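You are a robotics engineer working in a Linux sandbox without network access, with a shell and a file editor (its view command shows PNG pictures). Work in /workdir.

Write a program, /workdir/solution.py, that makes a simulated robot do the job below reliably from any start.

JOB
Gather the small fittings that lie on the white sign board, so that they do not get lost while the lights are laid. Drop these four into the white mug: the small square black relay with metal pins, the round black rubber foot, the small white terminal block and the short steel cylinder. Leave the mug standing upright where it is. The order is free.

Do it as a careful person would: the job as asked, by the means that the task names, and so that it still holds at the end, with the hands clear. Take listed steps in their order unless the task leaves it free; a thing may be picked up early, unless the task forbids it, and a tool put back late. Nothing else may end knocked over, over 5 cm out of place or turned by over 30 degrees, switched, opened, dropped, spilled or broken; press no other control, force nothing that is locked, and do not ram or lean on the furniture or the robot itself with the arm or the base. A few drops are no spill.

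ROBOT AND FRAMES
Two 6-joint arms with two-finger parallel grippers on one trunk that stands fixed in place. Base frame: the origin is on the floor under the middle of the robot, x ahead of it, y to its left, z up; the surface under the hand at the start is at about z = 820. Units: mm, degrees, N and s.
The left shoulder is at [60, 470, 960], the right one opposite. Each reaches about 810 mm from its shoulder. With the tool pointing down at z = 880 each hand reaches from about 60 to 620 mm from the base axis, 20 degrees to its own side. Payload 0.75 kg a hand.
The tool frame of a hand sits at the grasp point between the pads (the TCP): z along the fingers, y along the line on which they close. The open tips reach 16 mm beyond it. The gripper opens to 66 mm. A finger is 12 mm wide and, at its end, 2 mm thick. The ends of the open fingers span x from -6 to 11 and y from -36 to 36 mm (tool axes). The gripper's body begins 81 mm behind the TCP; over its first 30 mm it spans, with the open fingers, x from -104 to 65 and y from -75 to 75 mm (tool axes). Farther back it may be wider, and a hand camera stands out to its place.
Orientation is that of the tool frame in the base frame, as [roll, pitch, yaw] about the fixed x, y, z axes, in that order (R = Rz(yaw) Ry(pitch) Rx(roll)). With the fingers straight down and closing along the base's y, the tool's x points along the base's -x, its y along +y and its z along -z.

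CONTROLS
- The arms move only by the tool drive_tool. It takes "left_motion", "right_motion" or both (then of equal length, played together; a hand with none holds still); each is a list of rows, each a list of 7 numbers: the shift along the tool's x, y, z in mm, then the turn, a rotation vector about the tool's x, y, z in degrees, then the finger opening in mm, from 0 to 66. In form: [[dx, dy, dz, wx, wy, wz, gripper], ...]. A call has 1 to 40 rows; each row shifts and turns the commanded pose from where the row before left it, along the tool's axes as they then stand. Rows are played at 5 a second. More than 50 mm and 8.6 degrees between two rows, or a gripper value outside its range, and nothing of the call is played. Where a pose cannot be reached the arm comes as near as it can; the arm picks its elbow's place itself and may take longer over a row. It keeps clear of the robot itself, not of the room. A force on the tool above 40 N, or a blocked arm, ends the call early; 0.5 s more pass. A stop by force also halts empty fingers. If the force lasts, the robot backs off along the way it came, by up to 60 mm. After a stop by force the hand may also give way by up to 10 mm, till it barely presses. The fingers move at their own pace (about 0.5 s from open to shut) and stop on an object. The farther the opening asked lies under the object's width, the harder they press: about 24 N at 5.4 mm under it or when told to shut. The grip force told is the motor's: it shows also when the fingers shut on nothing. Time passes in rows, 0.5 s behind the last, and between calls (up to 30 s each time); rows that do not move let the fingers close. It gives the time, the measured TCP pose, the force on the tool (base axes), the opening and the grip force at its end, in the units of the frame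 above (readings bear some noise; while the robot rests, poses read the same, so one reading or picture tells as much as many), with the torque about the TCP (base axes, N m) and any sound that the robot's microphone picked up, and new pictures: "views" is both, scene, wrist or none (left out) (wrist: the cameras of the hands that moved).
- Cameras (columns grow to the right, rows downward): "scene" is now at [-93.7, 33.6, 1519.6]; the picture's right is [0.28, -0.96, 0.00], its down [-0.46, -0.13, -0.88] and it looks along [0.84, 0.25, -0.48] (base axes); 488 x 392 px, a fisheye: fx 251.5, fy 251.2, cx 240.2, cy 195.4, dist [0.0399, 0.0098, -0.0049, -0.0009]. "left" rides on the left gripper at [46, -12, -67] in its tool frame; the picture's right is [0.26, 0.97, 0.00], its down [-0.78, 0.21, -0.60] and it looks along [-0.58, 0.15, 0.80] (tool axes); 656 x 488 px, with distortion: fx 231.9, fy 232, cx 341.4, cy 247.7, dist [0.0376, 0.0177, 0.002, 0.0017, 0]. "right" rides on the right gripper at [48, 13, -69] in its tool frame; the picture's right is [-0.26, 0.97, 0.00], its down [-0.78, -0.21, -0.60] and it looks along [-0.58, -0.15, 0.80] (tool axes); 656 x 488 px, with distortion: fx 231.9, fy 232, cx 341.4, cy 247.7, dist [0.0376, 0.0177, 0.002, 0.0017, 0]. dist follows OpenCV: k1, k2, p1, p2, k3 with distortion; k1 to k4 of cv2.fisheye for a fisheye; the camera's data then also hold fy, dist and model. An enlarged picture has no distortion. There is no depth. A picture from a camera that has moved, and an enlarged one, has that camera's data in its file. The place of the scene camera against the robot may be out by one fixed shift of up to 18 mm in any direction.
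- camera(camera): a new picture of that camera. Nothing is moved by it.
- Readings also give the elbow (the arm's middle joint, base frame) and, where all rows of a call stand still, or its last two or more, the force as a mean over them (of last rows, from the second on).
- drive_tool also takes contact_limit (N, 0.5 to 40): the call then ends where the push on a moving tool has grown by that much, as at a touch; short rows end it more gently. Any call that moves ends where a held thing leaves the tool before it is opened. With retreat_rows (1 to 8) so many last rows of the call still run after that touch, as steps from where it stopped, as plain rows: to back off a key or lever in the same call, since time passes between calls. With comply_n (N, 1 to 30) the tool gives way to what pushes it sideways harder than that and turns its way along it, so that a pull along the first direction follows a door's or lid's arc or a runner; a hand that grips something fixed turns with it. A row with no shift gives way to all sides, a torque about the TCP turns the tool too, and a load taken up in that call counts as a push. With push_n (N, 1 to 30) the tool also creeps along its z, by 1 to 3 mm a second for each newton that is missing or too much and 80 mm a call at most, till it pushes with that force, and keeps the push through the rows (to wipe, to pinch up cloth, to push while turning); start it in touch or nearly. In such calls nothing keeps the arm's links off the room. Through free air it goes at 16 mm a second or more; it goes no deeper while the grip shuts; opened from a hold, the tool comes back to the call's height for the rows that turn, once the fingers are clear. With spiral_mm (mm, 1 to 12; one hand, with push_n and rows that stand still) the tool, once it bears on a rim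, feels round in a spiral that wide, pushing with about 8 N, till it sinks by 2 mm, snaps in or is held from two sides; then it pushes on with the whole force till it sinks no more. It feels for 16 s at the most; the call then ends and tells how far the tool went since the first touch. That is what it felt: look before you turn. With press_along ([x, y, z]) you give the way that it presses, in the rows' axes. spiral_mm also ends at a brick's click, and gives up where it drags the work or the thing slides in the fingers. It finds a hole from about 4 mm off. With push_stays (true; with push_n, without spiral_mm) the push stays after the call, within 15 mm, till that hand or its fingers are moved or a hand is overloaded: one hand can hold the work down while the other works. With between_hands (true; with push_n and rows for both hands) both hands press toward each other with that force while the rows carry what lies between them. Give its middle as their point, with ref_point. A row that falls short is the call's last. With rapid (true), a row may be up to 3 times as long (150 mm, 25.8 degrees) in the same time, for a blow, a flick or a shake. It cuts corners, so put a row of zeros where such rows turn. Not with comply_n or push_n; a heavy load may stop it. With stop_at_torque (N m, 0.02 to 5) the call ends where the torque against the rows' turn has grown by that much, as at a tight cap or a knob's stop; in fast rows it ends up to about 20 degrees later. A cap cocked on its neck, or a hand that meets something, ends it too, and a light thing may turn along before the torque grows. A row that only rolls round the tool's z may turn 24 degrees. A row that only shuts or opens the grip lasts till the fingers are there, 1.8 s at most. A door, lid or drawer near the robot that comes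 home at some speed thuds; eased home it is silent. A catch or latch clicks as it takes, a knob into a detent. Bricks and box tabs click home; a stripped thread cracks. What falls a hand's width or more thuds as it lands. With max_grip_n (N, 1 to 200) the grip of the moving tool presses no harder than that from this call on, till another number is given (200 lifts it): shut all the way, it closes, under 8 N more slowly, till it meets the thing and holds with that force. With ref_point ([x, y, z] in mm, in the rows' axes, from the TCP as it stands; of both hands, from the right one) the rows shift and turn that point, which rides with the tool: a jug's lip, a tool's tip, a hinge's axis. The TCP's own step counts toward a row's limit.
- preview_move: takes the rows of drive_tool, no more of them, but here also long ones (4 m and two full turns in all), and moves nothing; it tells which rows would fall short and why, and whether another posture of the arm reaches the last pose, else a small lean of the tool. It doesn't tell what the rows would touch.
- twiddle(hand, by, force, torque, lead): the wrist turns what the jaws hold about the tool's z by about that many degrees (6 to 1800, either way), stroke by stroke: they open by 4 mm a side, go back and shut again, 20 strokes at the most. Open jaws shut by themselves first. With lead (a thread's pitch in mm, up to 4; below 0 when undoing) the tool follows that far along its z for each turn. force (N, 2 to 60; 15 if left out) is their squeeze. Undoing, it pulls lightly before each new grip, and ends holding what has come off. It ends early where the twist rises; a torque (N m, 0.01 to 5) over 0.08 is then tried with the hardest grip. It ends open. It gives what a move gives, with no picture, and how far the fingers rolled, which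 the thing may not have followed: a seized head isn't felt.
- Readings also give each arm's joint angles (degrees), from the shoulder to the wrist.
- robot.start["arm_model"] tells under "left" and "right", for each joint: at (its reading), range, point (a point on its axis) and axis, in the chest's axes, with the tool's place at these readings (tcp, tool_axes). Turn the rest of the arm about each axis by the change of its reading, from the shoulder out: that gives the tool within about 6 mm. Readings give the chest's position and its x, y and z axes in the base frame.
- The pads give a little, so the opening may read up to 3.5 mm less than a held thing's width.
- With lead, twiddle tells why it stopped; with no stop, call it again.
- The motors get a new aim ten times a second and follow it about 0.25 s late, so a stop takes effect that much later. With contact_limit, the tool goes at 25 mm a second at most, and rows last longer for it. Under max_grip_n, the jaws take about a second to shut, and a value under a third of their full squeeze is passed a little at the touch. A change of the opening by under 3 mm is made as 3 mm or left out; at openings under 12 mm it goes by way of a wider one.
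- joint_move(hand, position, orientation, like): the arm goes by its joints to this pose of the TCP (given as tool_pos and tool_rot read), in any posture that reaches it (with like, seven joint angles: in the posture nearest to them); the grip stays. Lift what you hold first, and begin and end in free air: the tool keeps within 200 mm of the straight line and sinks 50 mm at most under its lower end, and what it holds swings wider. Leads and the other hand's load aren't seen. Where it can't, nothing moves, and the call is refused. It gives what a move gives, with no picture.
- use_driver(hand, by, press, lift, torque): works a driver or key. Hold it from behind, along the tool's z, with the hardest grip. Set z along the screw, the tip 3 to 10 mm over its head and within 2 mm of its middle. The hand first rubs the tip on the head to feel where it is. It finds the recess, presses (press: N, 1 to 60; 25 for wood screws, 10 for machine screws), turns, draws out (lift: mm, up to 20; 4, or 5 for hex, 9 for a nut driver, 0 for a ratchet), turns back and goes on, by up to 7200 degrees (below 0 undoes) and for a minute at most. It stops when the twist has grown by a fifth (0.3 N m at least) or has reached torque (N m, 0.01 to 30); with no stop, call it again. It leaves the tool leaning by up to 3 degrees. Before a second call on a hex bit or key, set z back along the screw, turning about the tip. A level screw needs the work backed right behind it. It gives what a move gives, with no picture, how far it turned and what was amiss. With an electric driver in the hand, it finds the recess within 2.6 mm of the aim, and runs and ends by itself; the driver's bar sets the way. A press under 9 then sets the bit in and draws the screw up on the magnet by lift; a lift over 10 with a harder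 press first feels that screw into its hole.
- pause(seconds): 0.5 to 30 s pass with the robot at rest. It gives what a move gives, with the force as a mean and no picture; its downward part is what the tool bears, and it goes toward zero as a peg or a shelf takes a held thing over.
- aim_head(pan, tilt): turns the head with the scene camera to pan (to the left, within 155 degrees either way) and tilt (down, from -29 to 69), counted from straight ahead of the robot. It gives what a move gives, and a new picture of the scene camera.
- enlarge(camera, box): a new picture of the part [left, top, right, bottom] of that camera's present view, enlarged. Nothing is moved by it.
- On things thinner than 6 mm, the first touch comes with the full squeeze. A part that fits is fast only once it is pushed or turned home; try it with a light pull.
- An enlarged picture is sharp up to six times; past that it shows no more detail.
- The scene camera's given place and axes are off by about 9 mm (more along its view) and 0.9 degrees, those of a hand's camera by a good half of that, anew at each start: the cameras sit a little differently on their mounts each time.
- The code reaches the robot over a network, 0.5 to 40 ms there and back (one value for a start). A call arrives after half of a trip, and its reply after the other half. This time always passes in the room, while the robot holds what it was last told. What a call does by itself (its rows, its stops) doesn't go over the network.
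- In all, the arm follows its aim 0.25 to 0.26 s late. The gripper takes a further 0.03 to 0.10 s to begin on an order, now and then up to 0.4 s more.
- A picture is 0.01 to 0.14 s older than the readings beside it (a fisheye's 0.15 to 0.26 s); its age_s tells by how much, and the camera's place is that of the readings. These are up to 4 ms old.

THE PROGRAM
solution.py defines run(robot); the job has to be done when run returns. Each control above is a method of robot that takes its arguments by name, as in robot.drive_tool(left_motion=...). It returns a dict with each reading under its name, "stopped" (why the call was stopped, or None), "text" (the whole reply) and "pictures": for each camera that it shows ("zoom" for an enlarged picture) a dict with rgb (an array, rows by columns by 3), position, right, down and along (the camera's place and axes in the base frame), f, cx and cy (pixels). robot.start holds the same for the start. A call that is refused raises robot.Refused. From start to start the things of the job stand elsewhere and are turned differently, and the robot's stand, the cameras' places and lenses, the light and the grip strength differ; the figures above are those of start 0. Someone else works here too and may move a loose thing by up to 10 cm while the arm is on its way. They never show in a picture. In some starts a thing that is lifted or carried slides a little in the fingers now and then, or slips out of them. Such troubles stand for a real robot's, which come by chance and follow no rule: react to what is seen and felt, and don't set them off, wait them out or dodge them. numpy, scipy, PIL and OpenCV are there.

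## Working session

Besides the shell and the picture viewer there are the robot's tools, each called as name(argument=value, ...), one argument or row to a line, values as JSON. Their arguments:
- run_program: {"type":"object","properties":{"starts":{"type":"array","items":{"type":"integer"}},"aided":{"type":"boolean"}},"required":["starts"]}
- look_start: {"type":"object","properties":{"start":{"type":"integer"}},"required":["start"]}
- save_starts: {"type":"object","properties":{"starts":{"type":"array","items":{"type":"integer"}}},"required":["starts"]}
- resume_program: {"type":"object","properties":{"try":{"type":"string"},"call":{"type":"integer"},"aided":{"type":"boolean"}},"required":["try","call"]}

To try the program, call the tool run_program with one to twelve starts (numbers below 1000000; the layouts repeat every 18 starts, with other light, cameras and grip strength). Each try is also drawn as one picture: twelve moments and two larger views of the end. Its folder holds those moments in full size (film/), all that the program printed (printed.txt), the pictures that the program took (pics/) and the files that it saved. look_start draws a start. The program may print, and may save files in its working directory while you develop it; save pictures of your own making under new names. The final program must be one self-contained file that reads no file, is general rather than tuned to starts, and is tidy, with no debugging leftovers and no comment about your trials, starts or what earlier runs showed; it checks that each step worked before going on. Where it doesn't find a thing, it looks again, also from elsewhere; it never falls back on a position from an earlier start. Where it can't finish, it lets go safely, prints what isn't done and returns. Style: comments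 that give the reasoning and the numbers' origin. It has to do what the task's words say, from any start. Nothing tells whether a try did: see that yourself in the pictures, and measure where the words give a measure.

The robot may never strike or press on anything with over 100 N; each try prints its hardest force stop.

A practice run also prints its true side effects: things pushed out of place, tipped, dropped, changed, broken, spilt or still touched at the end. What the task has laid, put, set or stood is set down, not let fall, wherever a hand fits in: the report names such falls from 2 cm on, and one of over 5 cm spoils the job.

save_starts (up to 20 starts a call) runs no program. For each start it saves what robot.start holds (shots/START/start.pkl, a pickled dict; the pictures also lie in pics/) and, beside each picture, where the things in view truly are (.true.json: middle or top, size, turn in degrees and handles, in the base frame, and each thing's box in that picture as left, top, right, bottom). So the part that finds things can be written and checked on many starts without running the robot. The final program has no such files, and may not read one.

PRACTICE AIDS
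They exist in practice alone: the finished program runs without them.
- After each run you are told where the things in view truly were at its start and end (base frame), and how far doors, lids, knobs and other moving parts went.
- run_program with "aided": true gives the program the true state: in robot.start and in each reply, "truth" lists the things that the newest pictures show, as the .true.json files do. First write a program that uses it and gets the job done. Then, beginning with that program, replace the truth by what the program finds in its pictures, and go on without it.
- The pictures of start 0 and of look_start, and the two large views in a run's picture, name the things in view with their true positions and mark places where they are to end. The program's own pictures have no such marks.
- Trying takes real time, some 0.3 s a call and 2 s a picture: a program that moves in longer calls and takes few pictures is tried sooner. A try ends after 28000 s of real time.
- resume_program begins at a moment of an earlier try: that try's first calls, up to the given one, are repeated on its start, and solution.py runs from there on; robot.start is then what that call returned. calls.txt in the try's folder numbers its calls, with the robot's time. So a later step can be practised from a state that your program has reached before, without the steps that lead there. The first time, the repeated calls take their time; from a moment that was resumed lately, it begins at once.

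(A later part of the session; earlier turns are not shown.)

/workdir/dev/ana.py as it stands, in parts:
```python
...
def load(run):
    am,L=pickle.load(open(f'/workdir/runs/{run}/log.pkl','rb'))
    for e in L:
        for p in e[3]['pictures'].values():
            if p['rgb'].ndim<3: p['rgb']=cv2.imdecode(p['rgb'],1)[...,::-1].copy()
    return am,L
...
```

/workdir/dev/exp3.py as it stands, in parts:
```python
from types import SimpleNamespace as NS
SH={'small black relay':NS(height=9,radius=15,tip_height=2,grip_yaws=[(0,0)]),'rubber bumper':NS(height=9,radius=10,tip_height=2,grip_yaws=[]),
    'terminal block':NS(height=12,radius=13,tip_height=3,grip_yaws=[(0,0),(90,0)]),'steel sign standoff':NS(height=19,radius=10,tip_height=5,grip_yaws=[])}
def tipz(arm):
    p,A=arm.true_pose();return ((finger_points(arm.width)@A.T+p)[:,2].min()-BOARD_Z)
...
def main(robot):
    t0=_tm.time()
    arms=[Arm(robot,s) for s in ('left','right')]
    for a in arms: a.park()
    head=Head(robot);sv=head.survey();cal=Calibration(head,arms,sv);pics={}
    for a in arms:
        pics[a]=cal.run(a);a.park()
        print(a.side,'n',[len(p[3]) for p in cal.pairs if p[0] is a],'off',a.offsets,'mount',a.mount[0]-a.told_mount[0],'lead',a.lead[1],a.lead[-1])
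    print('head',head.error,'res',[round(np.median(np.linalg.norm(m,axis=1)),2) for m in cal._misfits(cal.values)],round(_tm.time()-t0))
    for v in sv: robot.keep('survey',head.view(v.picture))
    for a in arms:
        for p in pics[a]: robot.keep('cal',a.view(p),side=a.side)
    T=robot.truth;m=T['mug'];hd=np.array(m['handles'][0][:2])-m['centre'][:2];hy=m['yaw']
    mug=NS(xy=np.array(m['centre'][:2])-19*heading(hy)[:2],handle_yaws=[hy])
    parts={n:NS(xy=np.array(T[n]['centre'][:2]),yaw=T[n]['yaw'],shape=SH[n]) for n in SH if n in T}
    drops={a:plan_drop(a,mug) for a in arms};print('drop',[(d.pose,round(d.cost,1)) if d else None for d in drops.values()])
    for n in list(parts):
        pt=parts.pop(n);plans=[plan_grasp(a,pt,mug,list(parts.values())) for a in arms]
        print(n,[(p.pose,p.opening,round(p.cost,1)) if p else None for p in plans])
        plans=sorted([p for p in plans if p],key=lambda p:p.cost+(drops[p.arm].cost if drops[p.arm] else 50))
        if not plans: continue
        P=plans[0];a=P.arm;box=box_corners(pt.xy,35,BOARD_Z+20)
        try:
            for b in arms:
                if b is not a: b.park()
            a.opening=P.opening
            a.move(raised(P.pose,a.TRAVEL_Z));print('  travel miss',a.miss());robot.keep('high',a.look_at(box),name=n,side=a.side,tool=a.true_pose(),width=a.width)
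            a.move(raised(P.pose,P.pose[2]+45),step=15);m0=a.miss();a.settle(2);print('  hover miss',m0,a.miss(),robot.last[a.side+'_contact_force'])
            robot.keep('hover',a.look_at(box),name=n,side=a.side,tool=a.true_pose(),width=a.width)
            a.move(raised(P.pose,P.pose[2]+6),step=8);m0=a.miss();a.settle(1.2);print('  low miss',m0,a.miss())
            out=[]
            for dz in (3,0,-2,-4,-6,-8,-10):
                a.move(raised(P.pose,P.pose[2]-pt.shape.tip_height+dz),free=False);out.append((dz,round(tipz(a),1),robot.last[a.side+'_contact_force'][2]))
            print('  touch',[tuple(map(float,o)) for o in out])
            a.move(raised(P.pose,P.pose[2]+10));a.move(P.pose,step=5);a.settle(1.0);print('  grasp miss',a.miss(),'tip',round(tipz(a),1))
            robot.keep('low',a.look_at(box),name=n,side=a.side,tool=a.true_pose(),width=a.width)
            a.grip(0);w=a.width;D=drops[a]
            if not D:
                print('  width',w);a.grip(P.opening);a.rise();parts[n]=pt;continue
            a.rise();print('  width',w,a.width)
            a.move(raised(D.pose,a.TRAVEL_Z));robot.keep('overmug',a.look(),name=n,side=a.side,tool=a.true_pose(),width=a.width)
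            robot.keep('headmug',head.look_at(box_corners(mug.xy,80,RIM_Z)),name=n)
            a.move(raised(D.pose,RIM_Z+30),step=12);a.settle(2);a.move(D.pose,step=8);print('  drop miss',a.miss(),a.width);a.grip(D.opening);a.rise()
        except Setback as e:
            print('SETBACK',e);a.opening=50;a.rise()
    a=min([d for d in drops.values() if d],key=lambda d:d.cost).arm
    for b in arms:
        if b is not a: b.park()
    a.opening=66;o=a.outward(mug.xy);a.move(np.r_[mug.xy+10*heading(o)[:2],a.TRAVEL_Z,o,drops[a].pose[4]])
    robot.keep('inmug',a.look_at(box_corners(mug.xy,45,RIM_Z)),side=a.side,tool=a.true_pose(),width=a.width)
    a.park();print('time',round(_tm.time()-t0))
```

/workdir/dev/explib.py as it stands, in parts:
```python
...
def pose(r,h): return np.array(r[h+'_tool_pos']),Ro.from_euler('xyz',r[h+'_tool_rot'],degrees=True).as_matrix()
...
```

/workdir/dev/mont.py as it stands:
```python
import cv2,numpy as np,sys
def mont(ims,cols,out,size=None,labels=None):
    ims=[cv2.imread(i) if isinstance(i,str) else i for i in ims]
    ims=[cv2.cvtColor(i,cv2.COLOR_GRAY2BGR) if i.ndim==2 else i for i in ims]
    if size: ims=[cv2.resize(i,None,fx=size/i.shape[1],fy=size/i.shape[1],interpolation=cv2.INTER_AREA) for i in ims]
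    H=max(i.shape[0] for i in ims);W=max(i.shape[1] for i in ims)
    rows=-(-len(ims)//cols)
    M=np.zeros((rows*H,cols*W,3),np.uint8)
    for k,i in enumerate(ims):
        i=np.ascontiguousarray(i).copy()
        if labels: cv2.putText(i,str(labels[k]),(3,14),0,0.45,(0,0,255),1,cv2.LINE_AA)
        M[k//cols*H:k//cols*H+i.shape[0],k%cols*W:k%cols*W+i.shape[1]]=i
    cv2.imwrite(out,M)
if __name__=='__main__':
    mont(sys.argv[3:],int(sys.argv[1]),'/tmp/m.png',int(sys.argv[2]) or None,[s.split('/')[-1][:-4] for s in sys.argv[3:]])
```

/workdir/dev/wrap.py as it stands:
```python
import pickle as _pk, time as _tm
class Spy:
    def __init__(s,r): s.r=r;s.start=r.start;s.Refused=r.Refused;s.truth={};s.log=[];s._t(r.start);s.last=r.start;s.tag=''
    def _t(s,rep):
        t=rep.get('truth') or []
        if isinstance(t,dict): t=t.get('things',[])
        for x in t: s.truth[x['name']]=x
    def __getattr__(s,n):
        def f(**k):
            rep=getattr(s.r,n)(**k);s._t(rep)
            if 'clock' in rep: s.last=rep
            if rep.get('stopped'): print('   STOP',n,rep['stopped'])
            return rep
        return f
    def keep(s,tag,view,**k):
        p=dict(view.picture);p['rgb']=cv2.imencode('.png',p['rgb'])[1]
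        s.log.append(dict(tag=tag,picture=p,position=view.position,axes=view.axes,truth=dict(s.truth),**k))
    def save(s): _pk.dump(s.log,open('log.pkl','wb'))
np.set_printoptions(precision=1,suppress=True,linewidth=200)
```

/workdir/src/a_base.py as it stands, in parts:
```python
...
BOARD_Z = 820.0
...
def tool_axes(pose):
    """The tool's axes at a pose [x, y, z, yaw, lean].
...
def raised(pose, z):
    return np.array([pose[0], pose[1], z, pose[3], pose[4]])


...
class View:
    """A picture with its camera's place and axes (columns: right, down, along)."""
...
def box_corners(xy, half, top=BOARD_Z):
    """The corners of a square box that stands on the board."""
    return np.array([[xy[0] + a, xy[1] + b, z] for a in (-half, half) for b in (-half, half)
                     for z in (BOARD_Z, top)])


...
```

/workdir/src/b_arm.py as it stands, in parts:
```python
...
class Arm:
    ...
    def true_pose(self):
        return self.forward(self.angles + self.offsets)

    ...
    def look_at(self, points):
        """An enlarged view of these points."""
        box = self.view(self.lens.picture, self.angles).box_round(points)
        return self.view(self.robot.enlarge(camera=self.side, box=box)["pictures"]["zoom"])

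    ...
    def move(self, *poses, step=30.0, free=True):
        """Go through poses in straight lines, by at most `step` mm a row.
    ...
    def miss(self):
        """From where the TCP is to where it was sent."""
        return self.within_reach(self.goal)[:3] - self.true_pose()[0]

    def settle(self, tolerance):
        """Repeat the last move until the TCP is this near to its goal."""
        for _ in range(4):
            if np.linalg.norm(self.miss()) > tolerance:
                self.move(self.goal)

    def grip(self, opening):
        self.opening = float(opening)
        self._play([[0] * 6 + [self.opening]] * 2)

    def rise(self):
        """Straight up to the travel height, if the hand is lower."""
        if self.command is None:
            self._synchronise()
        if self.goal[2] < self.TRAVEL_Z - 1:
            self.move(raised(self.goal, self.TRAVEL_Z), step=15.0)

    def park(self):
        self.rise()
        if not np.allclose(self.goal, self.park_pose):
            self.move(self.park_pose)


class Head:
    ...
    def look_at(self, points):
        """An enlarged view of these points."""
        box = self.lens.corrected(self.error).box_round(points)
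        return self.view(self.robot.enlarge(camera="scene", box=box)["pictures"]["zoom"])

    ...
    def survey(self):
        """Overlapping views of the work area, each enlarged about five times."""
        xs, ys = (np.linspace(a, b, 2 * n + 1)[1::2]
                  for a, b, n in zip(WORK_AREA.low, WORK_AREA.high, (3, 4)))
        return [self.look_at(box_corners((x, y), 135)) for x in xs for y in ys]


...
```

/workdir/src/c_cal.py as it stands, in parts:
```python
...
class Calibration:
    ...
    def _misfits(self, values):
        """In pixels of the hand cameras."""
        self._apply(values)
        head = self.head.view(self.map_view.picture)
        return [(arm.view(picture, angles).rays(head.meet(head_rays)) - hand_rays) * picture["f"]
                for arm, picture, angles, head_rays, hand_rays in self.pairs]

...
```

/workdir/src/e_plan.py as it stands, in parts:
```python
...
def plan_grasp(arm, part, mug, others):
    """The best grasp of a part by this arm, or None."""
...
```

```bash
cd /workdir; python3 -c "
import numpy as np,glob
d=np.load(sorted(glob.glob('runs/*/steps.npy'))[-1]);np.set_printoptions(precision=2,suppress=True,linewidth=220)
i=0
for j,n in ((1,28),(2,20),(4,14),(0,14),(1,11),(2,11)):
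    s=d[i:i+n];i+=n
    print('joint',j,'\n cmd',s[:,j]-s[0,j],'\n got',s[:,6+j]-s[0,j],'\n lag',s[:,j]-s[:,6+j],'\n others range',np.ptp(s[:,6:12],axis=0))
"
```

```text
joint 1 
 cmd [ 0.   -0.25 -0.5  -0.75 -1.   -1.25 -1.5  -1.75 -2.   -2.25 -2.5  -2.75 -3.   -3.25 -3.   -2.75 -2.5  -2.25 -2.   -1.75 -1.5  -1.25 -1.   -0.75 -0.5  -0.25  0.    0.25] 
 got [ 0.35  0.43  0.49  0.5   0.43  0.48  0.45  0.45  0.41  0.39  0.35  0.07  0.05 -0.27 -0.43 -0.44 -0.45 -0.46 -0.5  -0.5  -0.5  -0.47 -0.47 -0.49 -0.38  0.22  0.23  0.59] 
 lag [-0.35 -0.68 -0.99 -1.25 -1.43 -1.73 -1.95 -2.2  -2.41 -2.64 -2.85 -2.82 -3.05 -2.98 -2.57 -2.31 -2.05 -1.79 -1.5  -1.25 -1.   -0.78 -0.53 -0.26 -0.12 -0.47 -0.23 -0.34] 
 others range [0.18 1.09 0.43 0.2  0.45 0.26]
joint 2 
 cmd [ 0.   -0.25 -0.5  -0.75 -1.   -1.25 -1.5  -1.75 -2.   -2.25 -2.   -1.75 -1.5  -1.25 -1.   -0.75 -0.5  -0.25  0.    0.25] 
 got [ 0.43  0.3  -0.11 -0.24 -0.69 -0.75 -1.13 -1.21 -1.79 -1.88 -1.88 -1.89 -1.71 -1.36 -1.16 -0.9  -0.64 -0.4   0.04  0.19] 
 lag [-0.43 -0.55 -0.39 -0.51 -0.31 -0.5  -0.37 -0.54 -0.21 -0.37 -0.12  0.14  0.21  0.11  0.16  0.15  0.14  0.15 -0.04  0.06] 
 others range [0.05 0.31 2.33 0.04 0.39 0.06]
joint 4 
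 cmd [ 0.  -0.2 -0.4 -0.6 -0.8 -1.  -1.2 -1.  -0.8 -0.6 -0.4 -0.2  0.   0.2] 
 got [ 0.32  0.28 -0.16 -0.2  -0.42 -0.42 -0.63 -0.63 -0.72 -0.75 -0.16 -0.19 -0.24  0.31] 
 lag [-0.32 -0.48 -0.24 -0.4  -0.38 -0.58 -0.57 -0.37 -0.08  0.15 -0.24 -0.01  0.24 -0.11] 
 others range [0.04 0.12 0.33 0.02 1.07 0.05]
joint 0 
 cmd [ 0.  -0.1 -0.2 -0.3 -0.4 -0.5 -0.6 -0.5 -0.4 -0.3 -0.2 -0.1  0.   0.1] 
 got [-0.01 -0.14 -0.17 -0.24 -0.33 -0.39 -0.54 -0.54 -0.54 -0.5  -0.48 -0.28 -0.28 -0.13] 
 lag [ 0.01  0.04 -0.03 -0.06 -0.07 -0.11 -0.06  0.04  0.14  0.2   0.28  0.18  0.28  0.23] 
 others range [0.53 0.11 0.38 0.15 0.65 0.65]
joint 1 
 cmd [0. 3. 0. 3. 0. 3. 0. 3. 3. 3. 3.] 
 got [3.09 3.22 2.88 3.52 2.89 3.37 2.94 3.07 3.15 3.18 3.25] 
 lag [-3.09 -0.22 -2.88 -0.52 -2.89 -0.37 -2.94 -0.07 -0.15 -0.18 -0.25] 
 others range [0.17 0.63 0.54 0.11 0.31 0.32]
joint 2 
 cmd [0. 3. 0. 3. 0. 3. 0. 3. 3. 3. 3.] 
 got [0.98 3.05 0.69 3.06 0.93 3.34 1.07 3.35 3.29 3.31 3.3 ] 
 lag [-0.98 -0.05 -0.69 -0.06 -0.93 -0.34 -1.07 -0.35 -0.29 -0.31 -0.3 ] 
 others range [0.05 0.28 2.66 0.02 0.37 0.06]
```

```bash
cd /workdir; cat > dev/ds.py <<'E'
import sys,pickle,glob,numpy as np,cv2
sys.path.insert(0,'/workdir/dev')
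from mont import mont
np.set_printoptions(precision=1,suppress=True,linewidth=200)
for f in ('a_base','b_arm'): exec(open(f'/workdir/src/{f}.py').read())
def load(run,tags=None):
    L=pickle.load(open(f'/workdir/runs/{run}/log.pkl','rb'));out=[]
    for e in L:
        if tags and e['tag'] not in tags: continue
        e['picture']['rgb']=cv2.imdecode(e['picture']['rgb'],1);e['view']=View(e['picture'],e['position'],e['axes']);out.append(e)
    return out
def bgr(x): return np.ascontiguousarray(x[...,::-1])
E
cd dev; python3 -c "
from ds import *
L=load('004_start2');S=[e for e in L if e['tag'] not in ('survey','cal')]
mont([bgr(e['picture']['rgb']) for e in S],5,'/tmp/m.png',390,[e['tag']+' '+e.get('name','') for e in S])"
```

```text
(no output)
```

View /tmp/m.png

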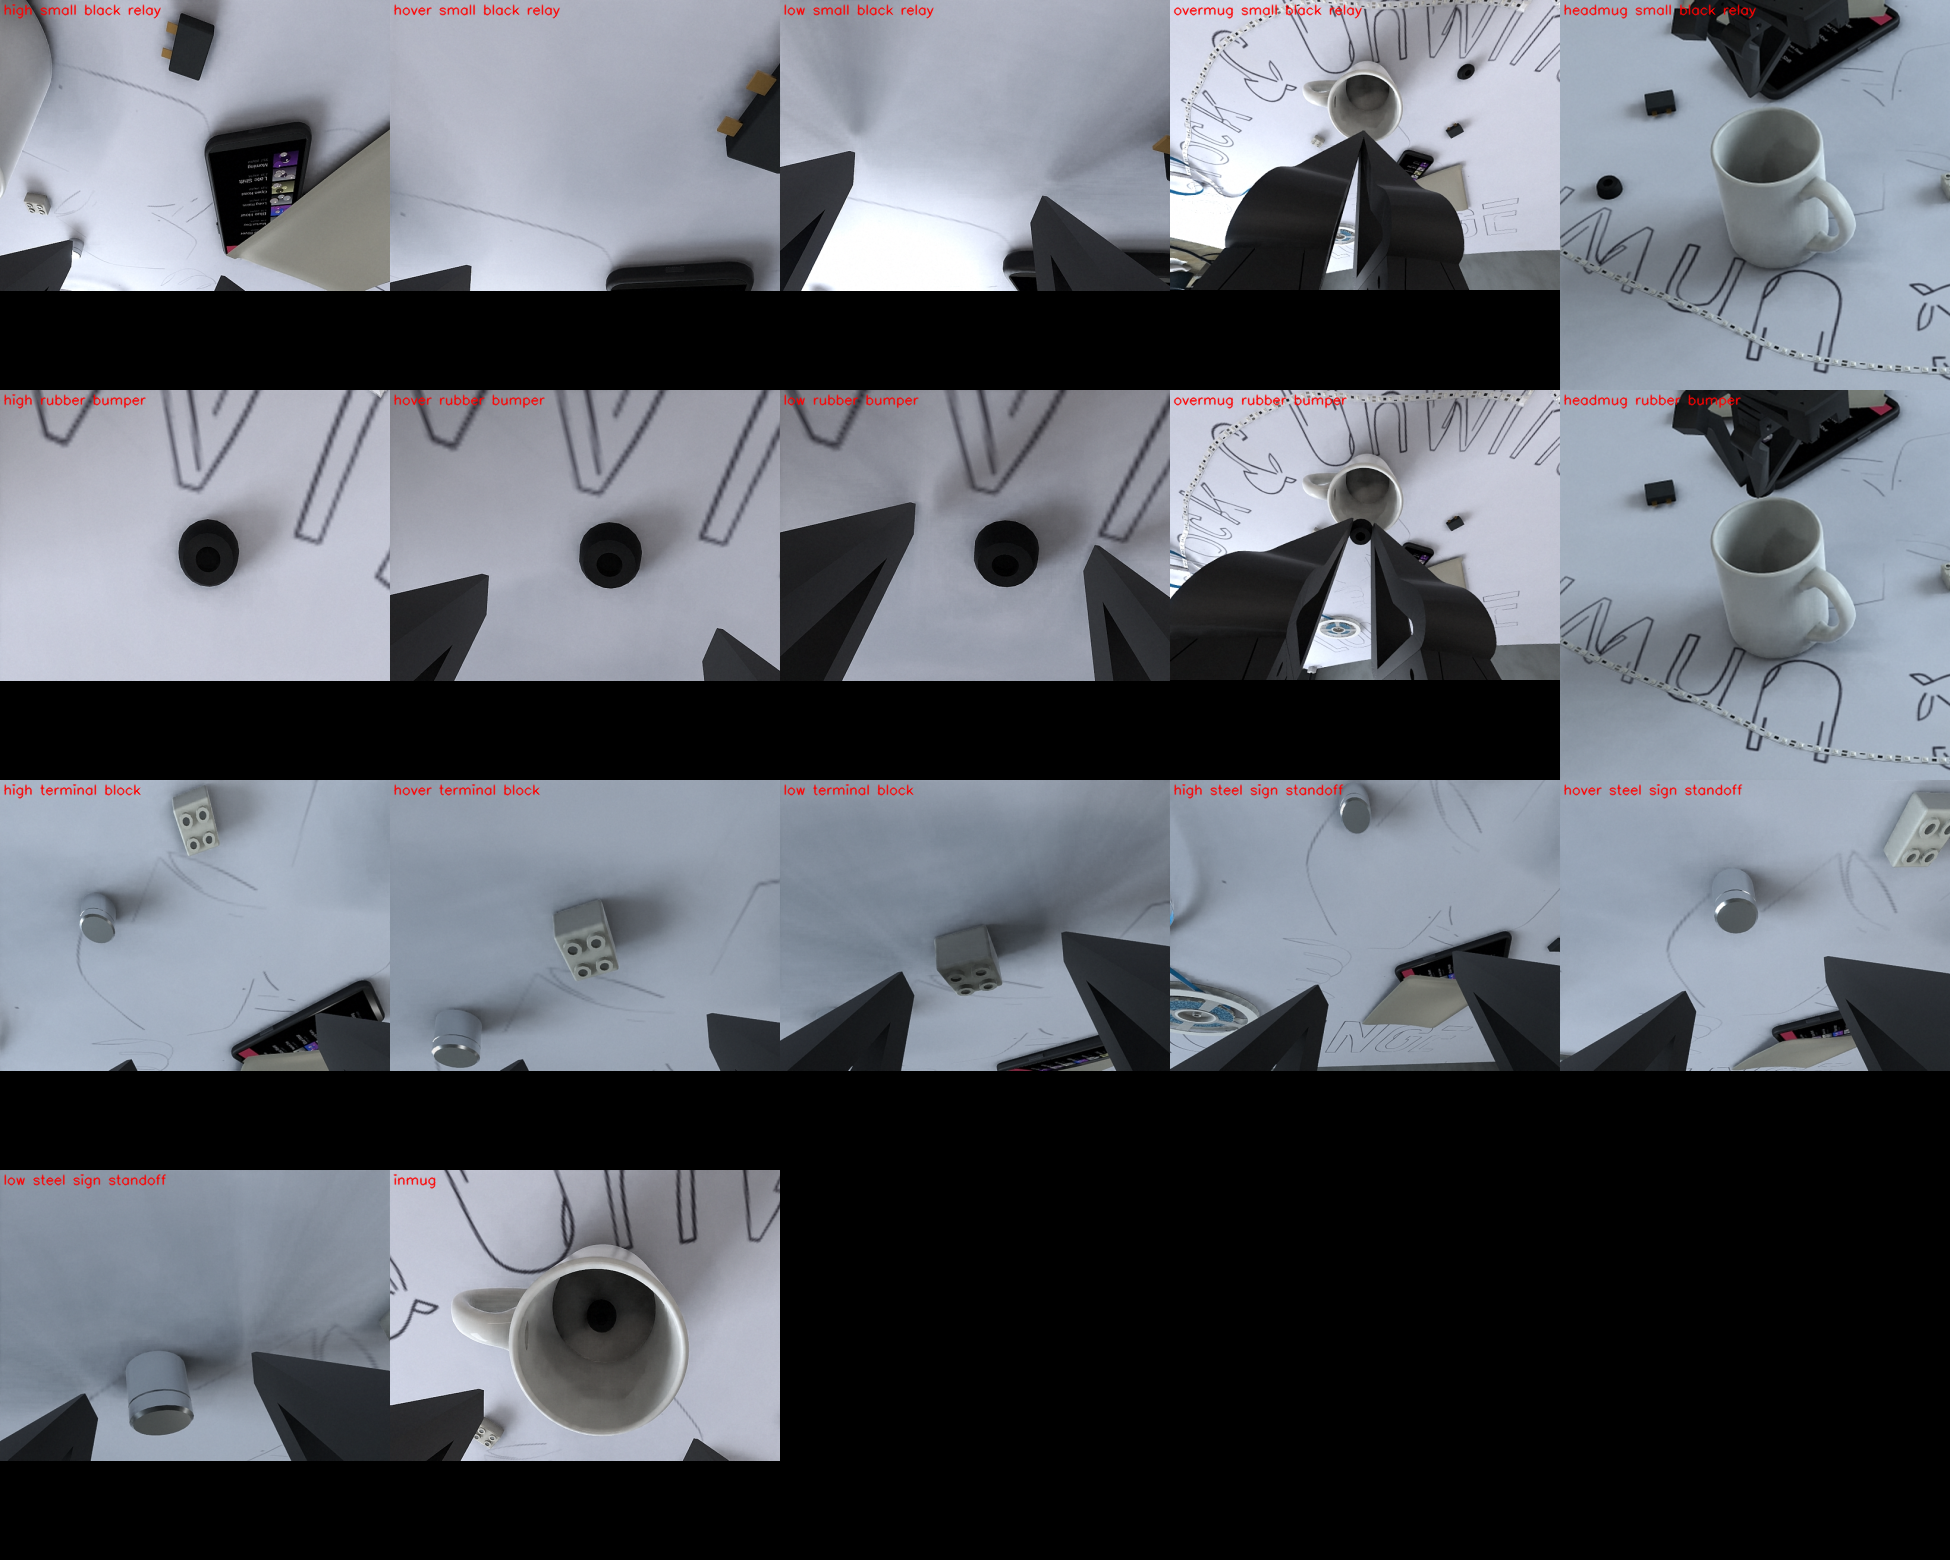

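```bash
cd /workdir; python3 - <<'E'
s=open('dev/exp3.py').read()
a=s.index("            a.move(raised(P.pose,a.TRAVEL_Z));print");b=s.index("            robot.keep('low'")
s=s[:a]+'''            a.move(raised(P.pose,a.TRAVEL_Z));robot.keep('high',a.look_at(box_corners(pt.xy,70,BOARD_Z+20)),name=n,side=a.side,tool=a.true_pose(),width=a.width)
            if np.linalg.norm(np.array(T[n]['centre'][:2])-pt.xy)>3:
                print('  MOVED');pt.xy=np.array(T[n]['centre'][:2]);pt.yaw=T[n]['yaw'];P=plan_grasp(a,pt,mug,list(parts.values()));box=box_corners(pt.xy,35,BOARD_Z+20)
                if not P: continue
                a.move(raised(P.pose,a.TRAVEL_Z))
            a.move(raised(P.pose,P.pose[2]+45),step=15);a.settle(4)
            robot.keep('hover',a.look_at(box),name=n,side=a.side,tool=a.true_pose(),width=a.width)
            a.move(P.pose,step=8,free=False);print('  miss',tool_axes(raised(P.pose,0)*[1,1,1,1,0]).T@a.miss(),'tip',round(tipz(a),1),robot.last[a.side+'_contact_force'],end='')
'''+s[b:]
s=s.replace('tip_height=2,','tip_height=-1.5,').replace('tip_height=3,','tip_height=0,').replace('tip_height=5,','tip_height=4,')
s=s.replace('''            if not D:
                print('  width',w);a.grip(P.opening);a.rise();parts[n]=pt;continue
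''','''            if not D or TUMBLE:
                a.rise();print('  width',w,a.width);a.grip(60);robot.pause(seconds=1.5)
                robot.keep('fell',a.look_at(box_corners(pt.xy,90)),name=n,side=a.side,tool=a.true_pose(),width=a.width)
                robot.keep('fell',head.look_at(box_corners(pt.xy,130)),name=n);print('  fell',{k:T[n][k] for k in ('centre','size','yaw','tilt')});pt.xy=np.array(T[n]['centre'][:2]);parts[n]=pt;continue
''')
s=s.replace("a.park();print('time'","""a.park()
    for v in head.survey(): robot.keep('survey2',v)
    print('time'""")
s=s.replace("print(n,[(p.pose,p.opening,round(p.cost,1)) if p else None for p in plans])","print(n[-7:],[(int(p.pose[4]),p.opening,round(float(p.cost),1)) if p else None for p in plans],end='')")
s=s.replace(";print('drop',[(d.pose,round(d.cost,1)) if d else None for d in drops.values()])",";print('drop',[(int(d.pose[2]),int(d.pose[4])) if d else None for d in drops.values()])")
s=s.replace("[round(np.median(np.linalg.norm(m,axis=1)),2) for m in cal._misfits(cal.values)]","np.array([np.median(np.linalg.norm(m,axis=1)) for m in cal._misfits(cal.values)])")
s=s.replace(",'lead',a.lead[1],a.lead[-1])",")")
open('dev/exp3.py','w').write(s)
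E
(cat src/a_base.py src/b_arm.py src/c_cal.py src/e_plan.py dev/wrap.py dev/exp3.py; echo "TUMBLE=False") > solution.py; python3 -c "import solution"
```

```text
(no output)
```

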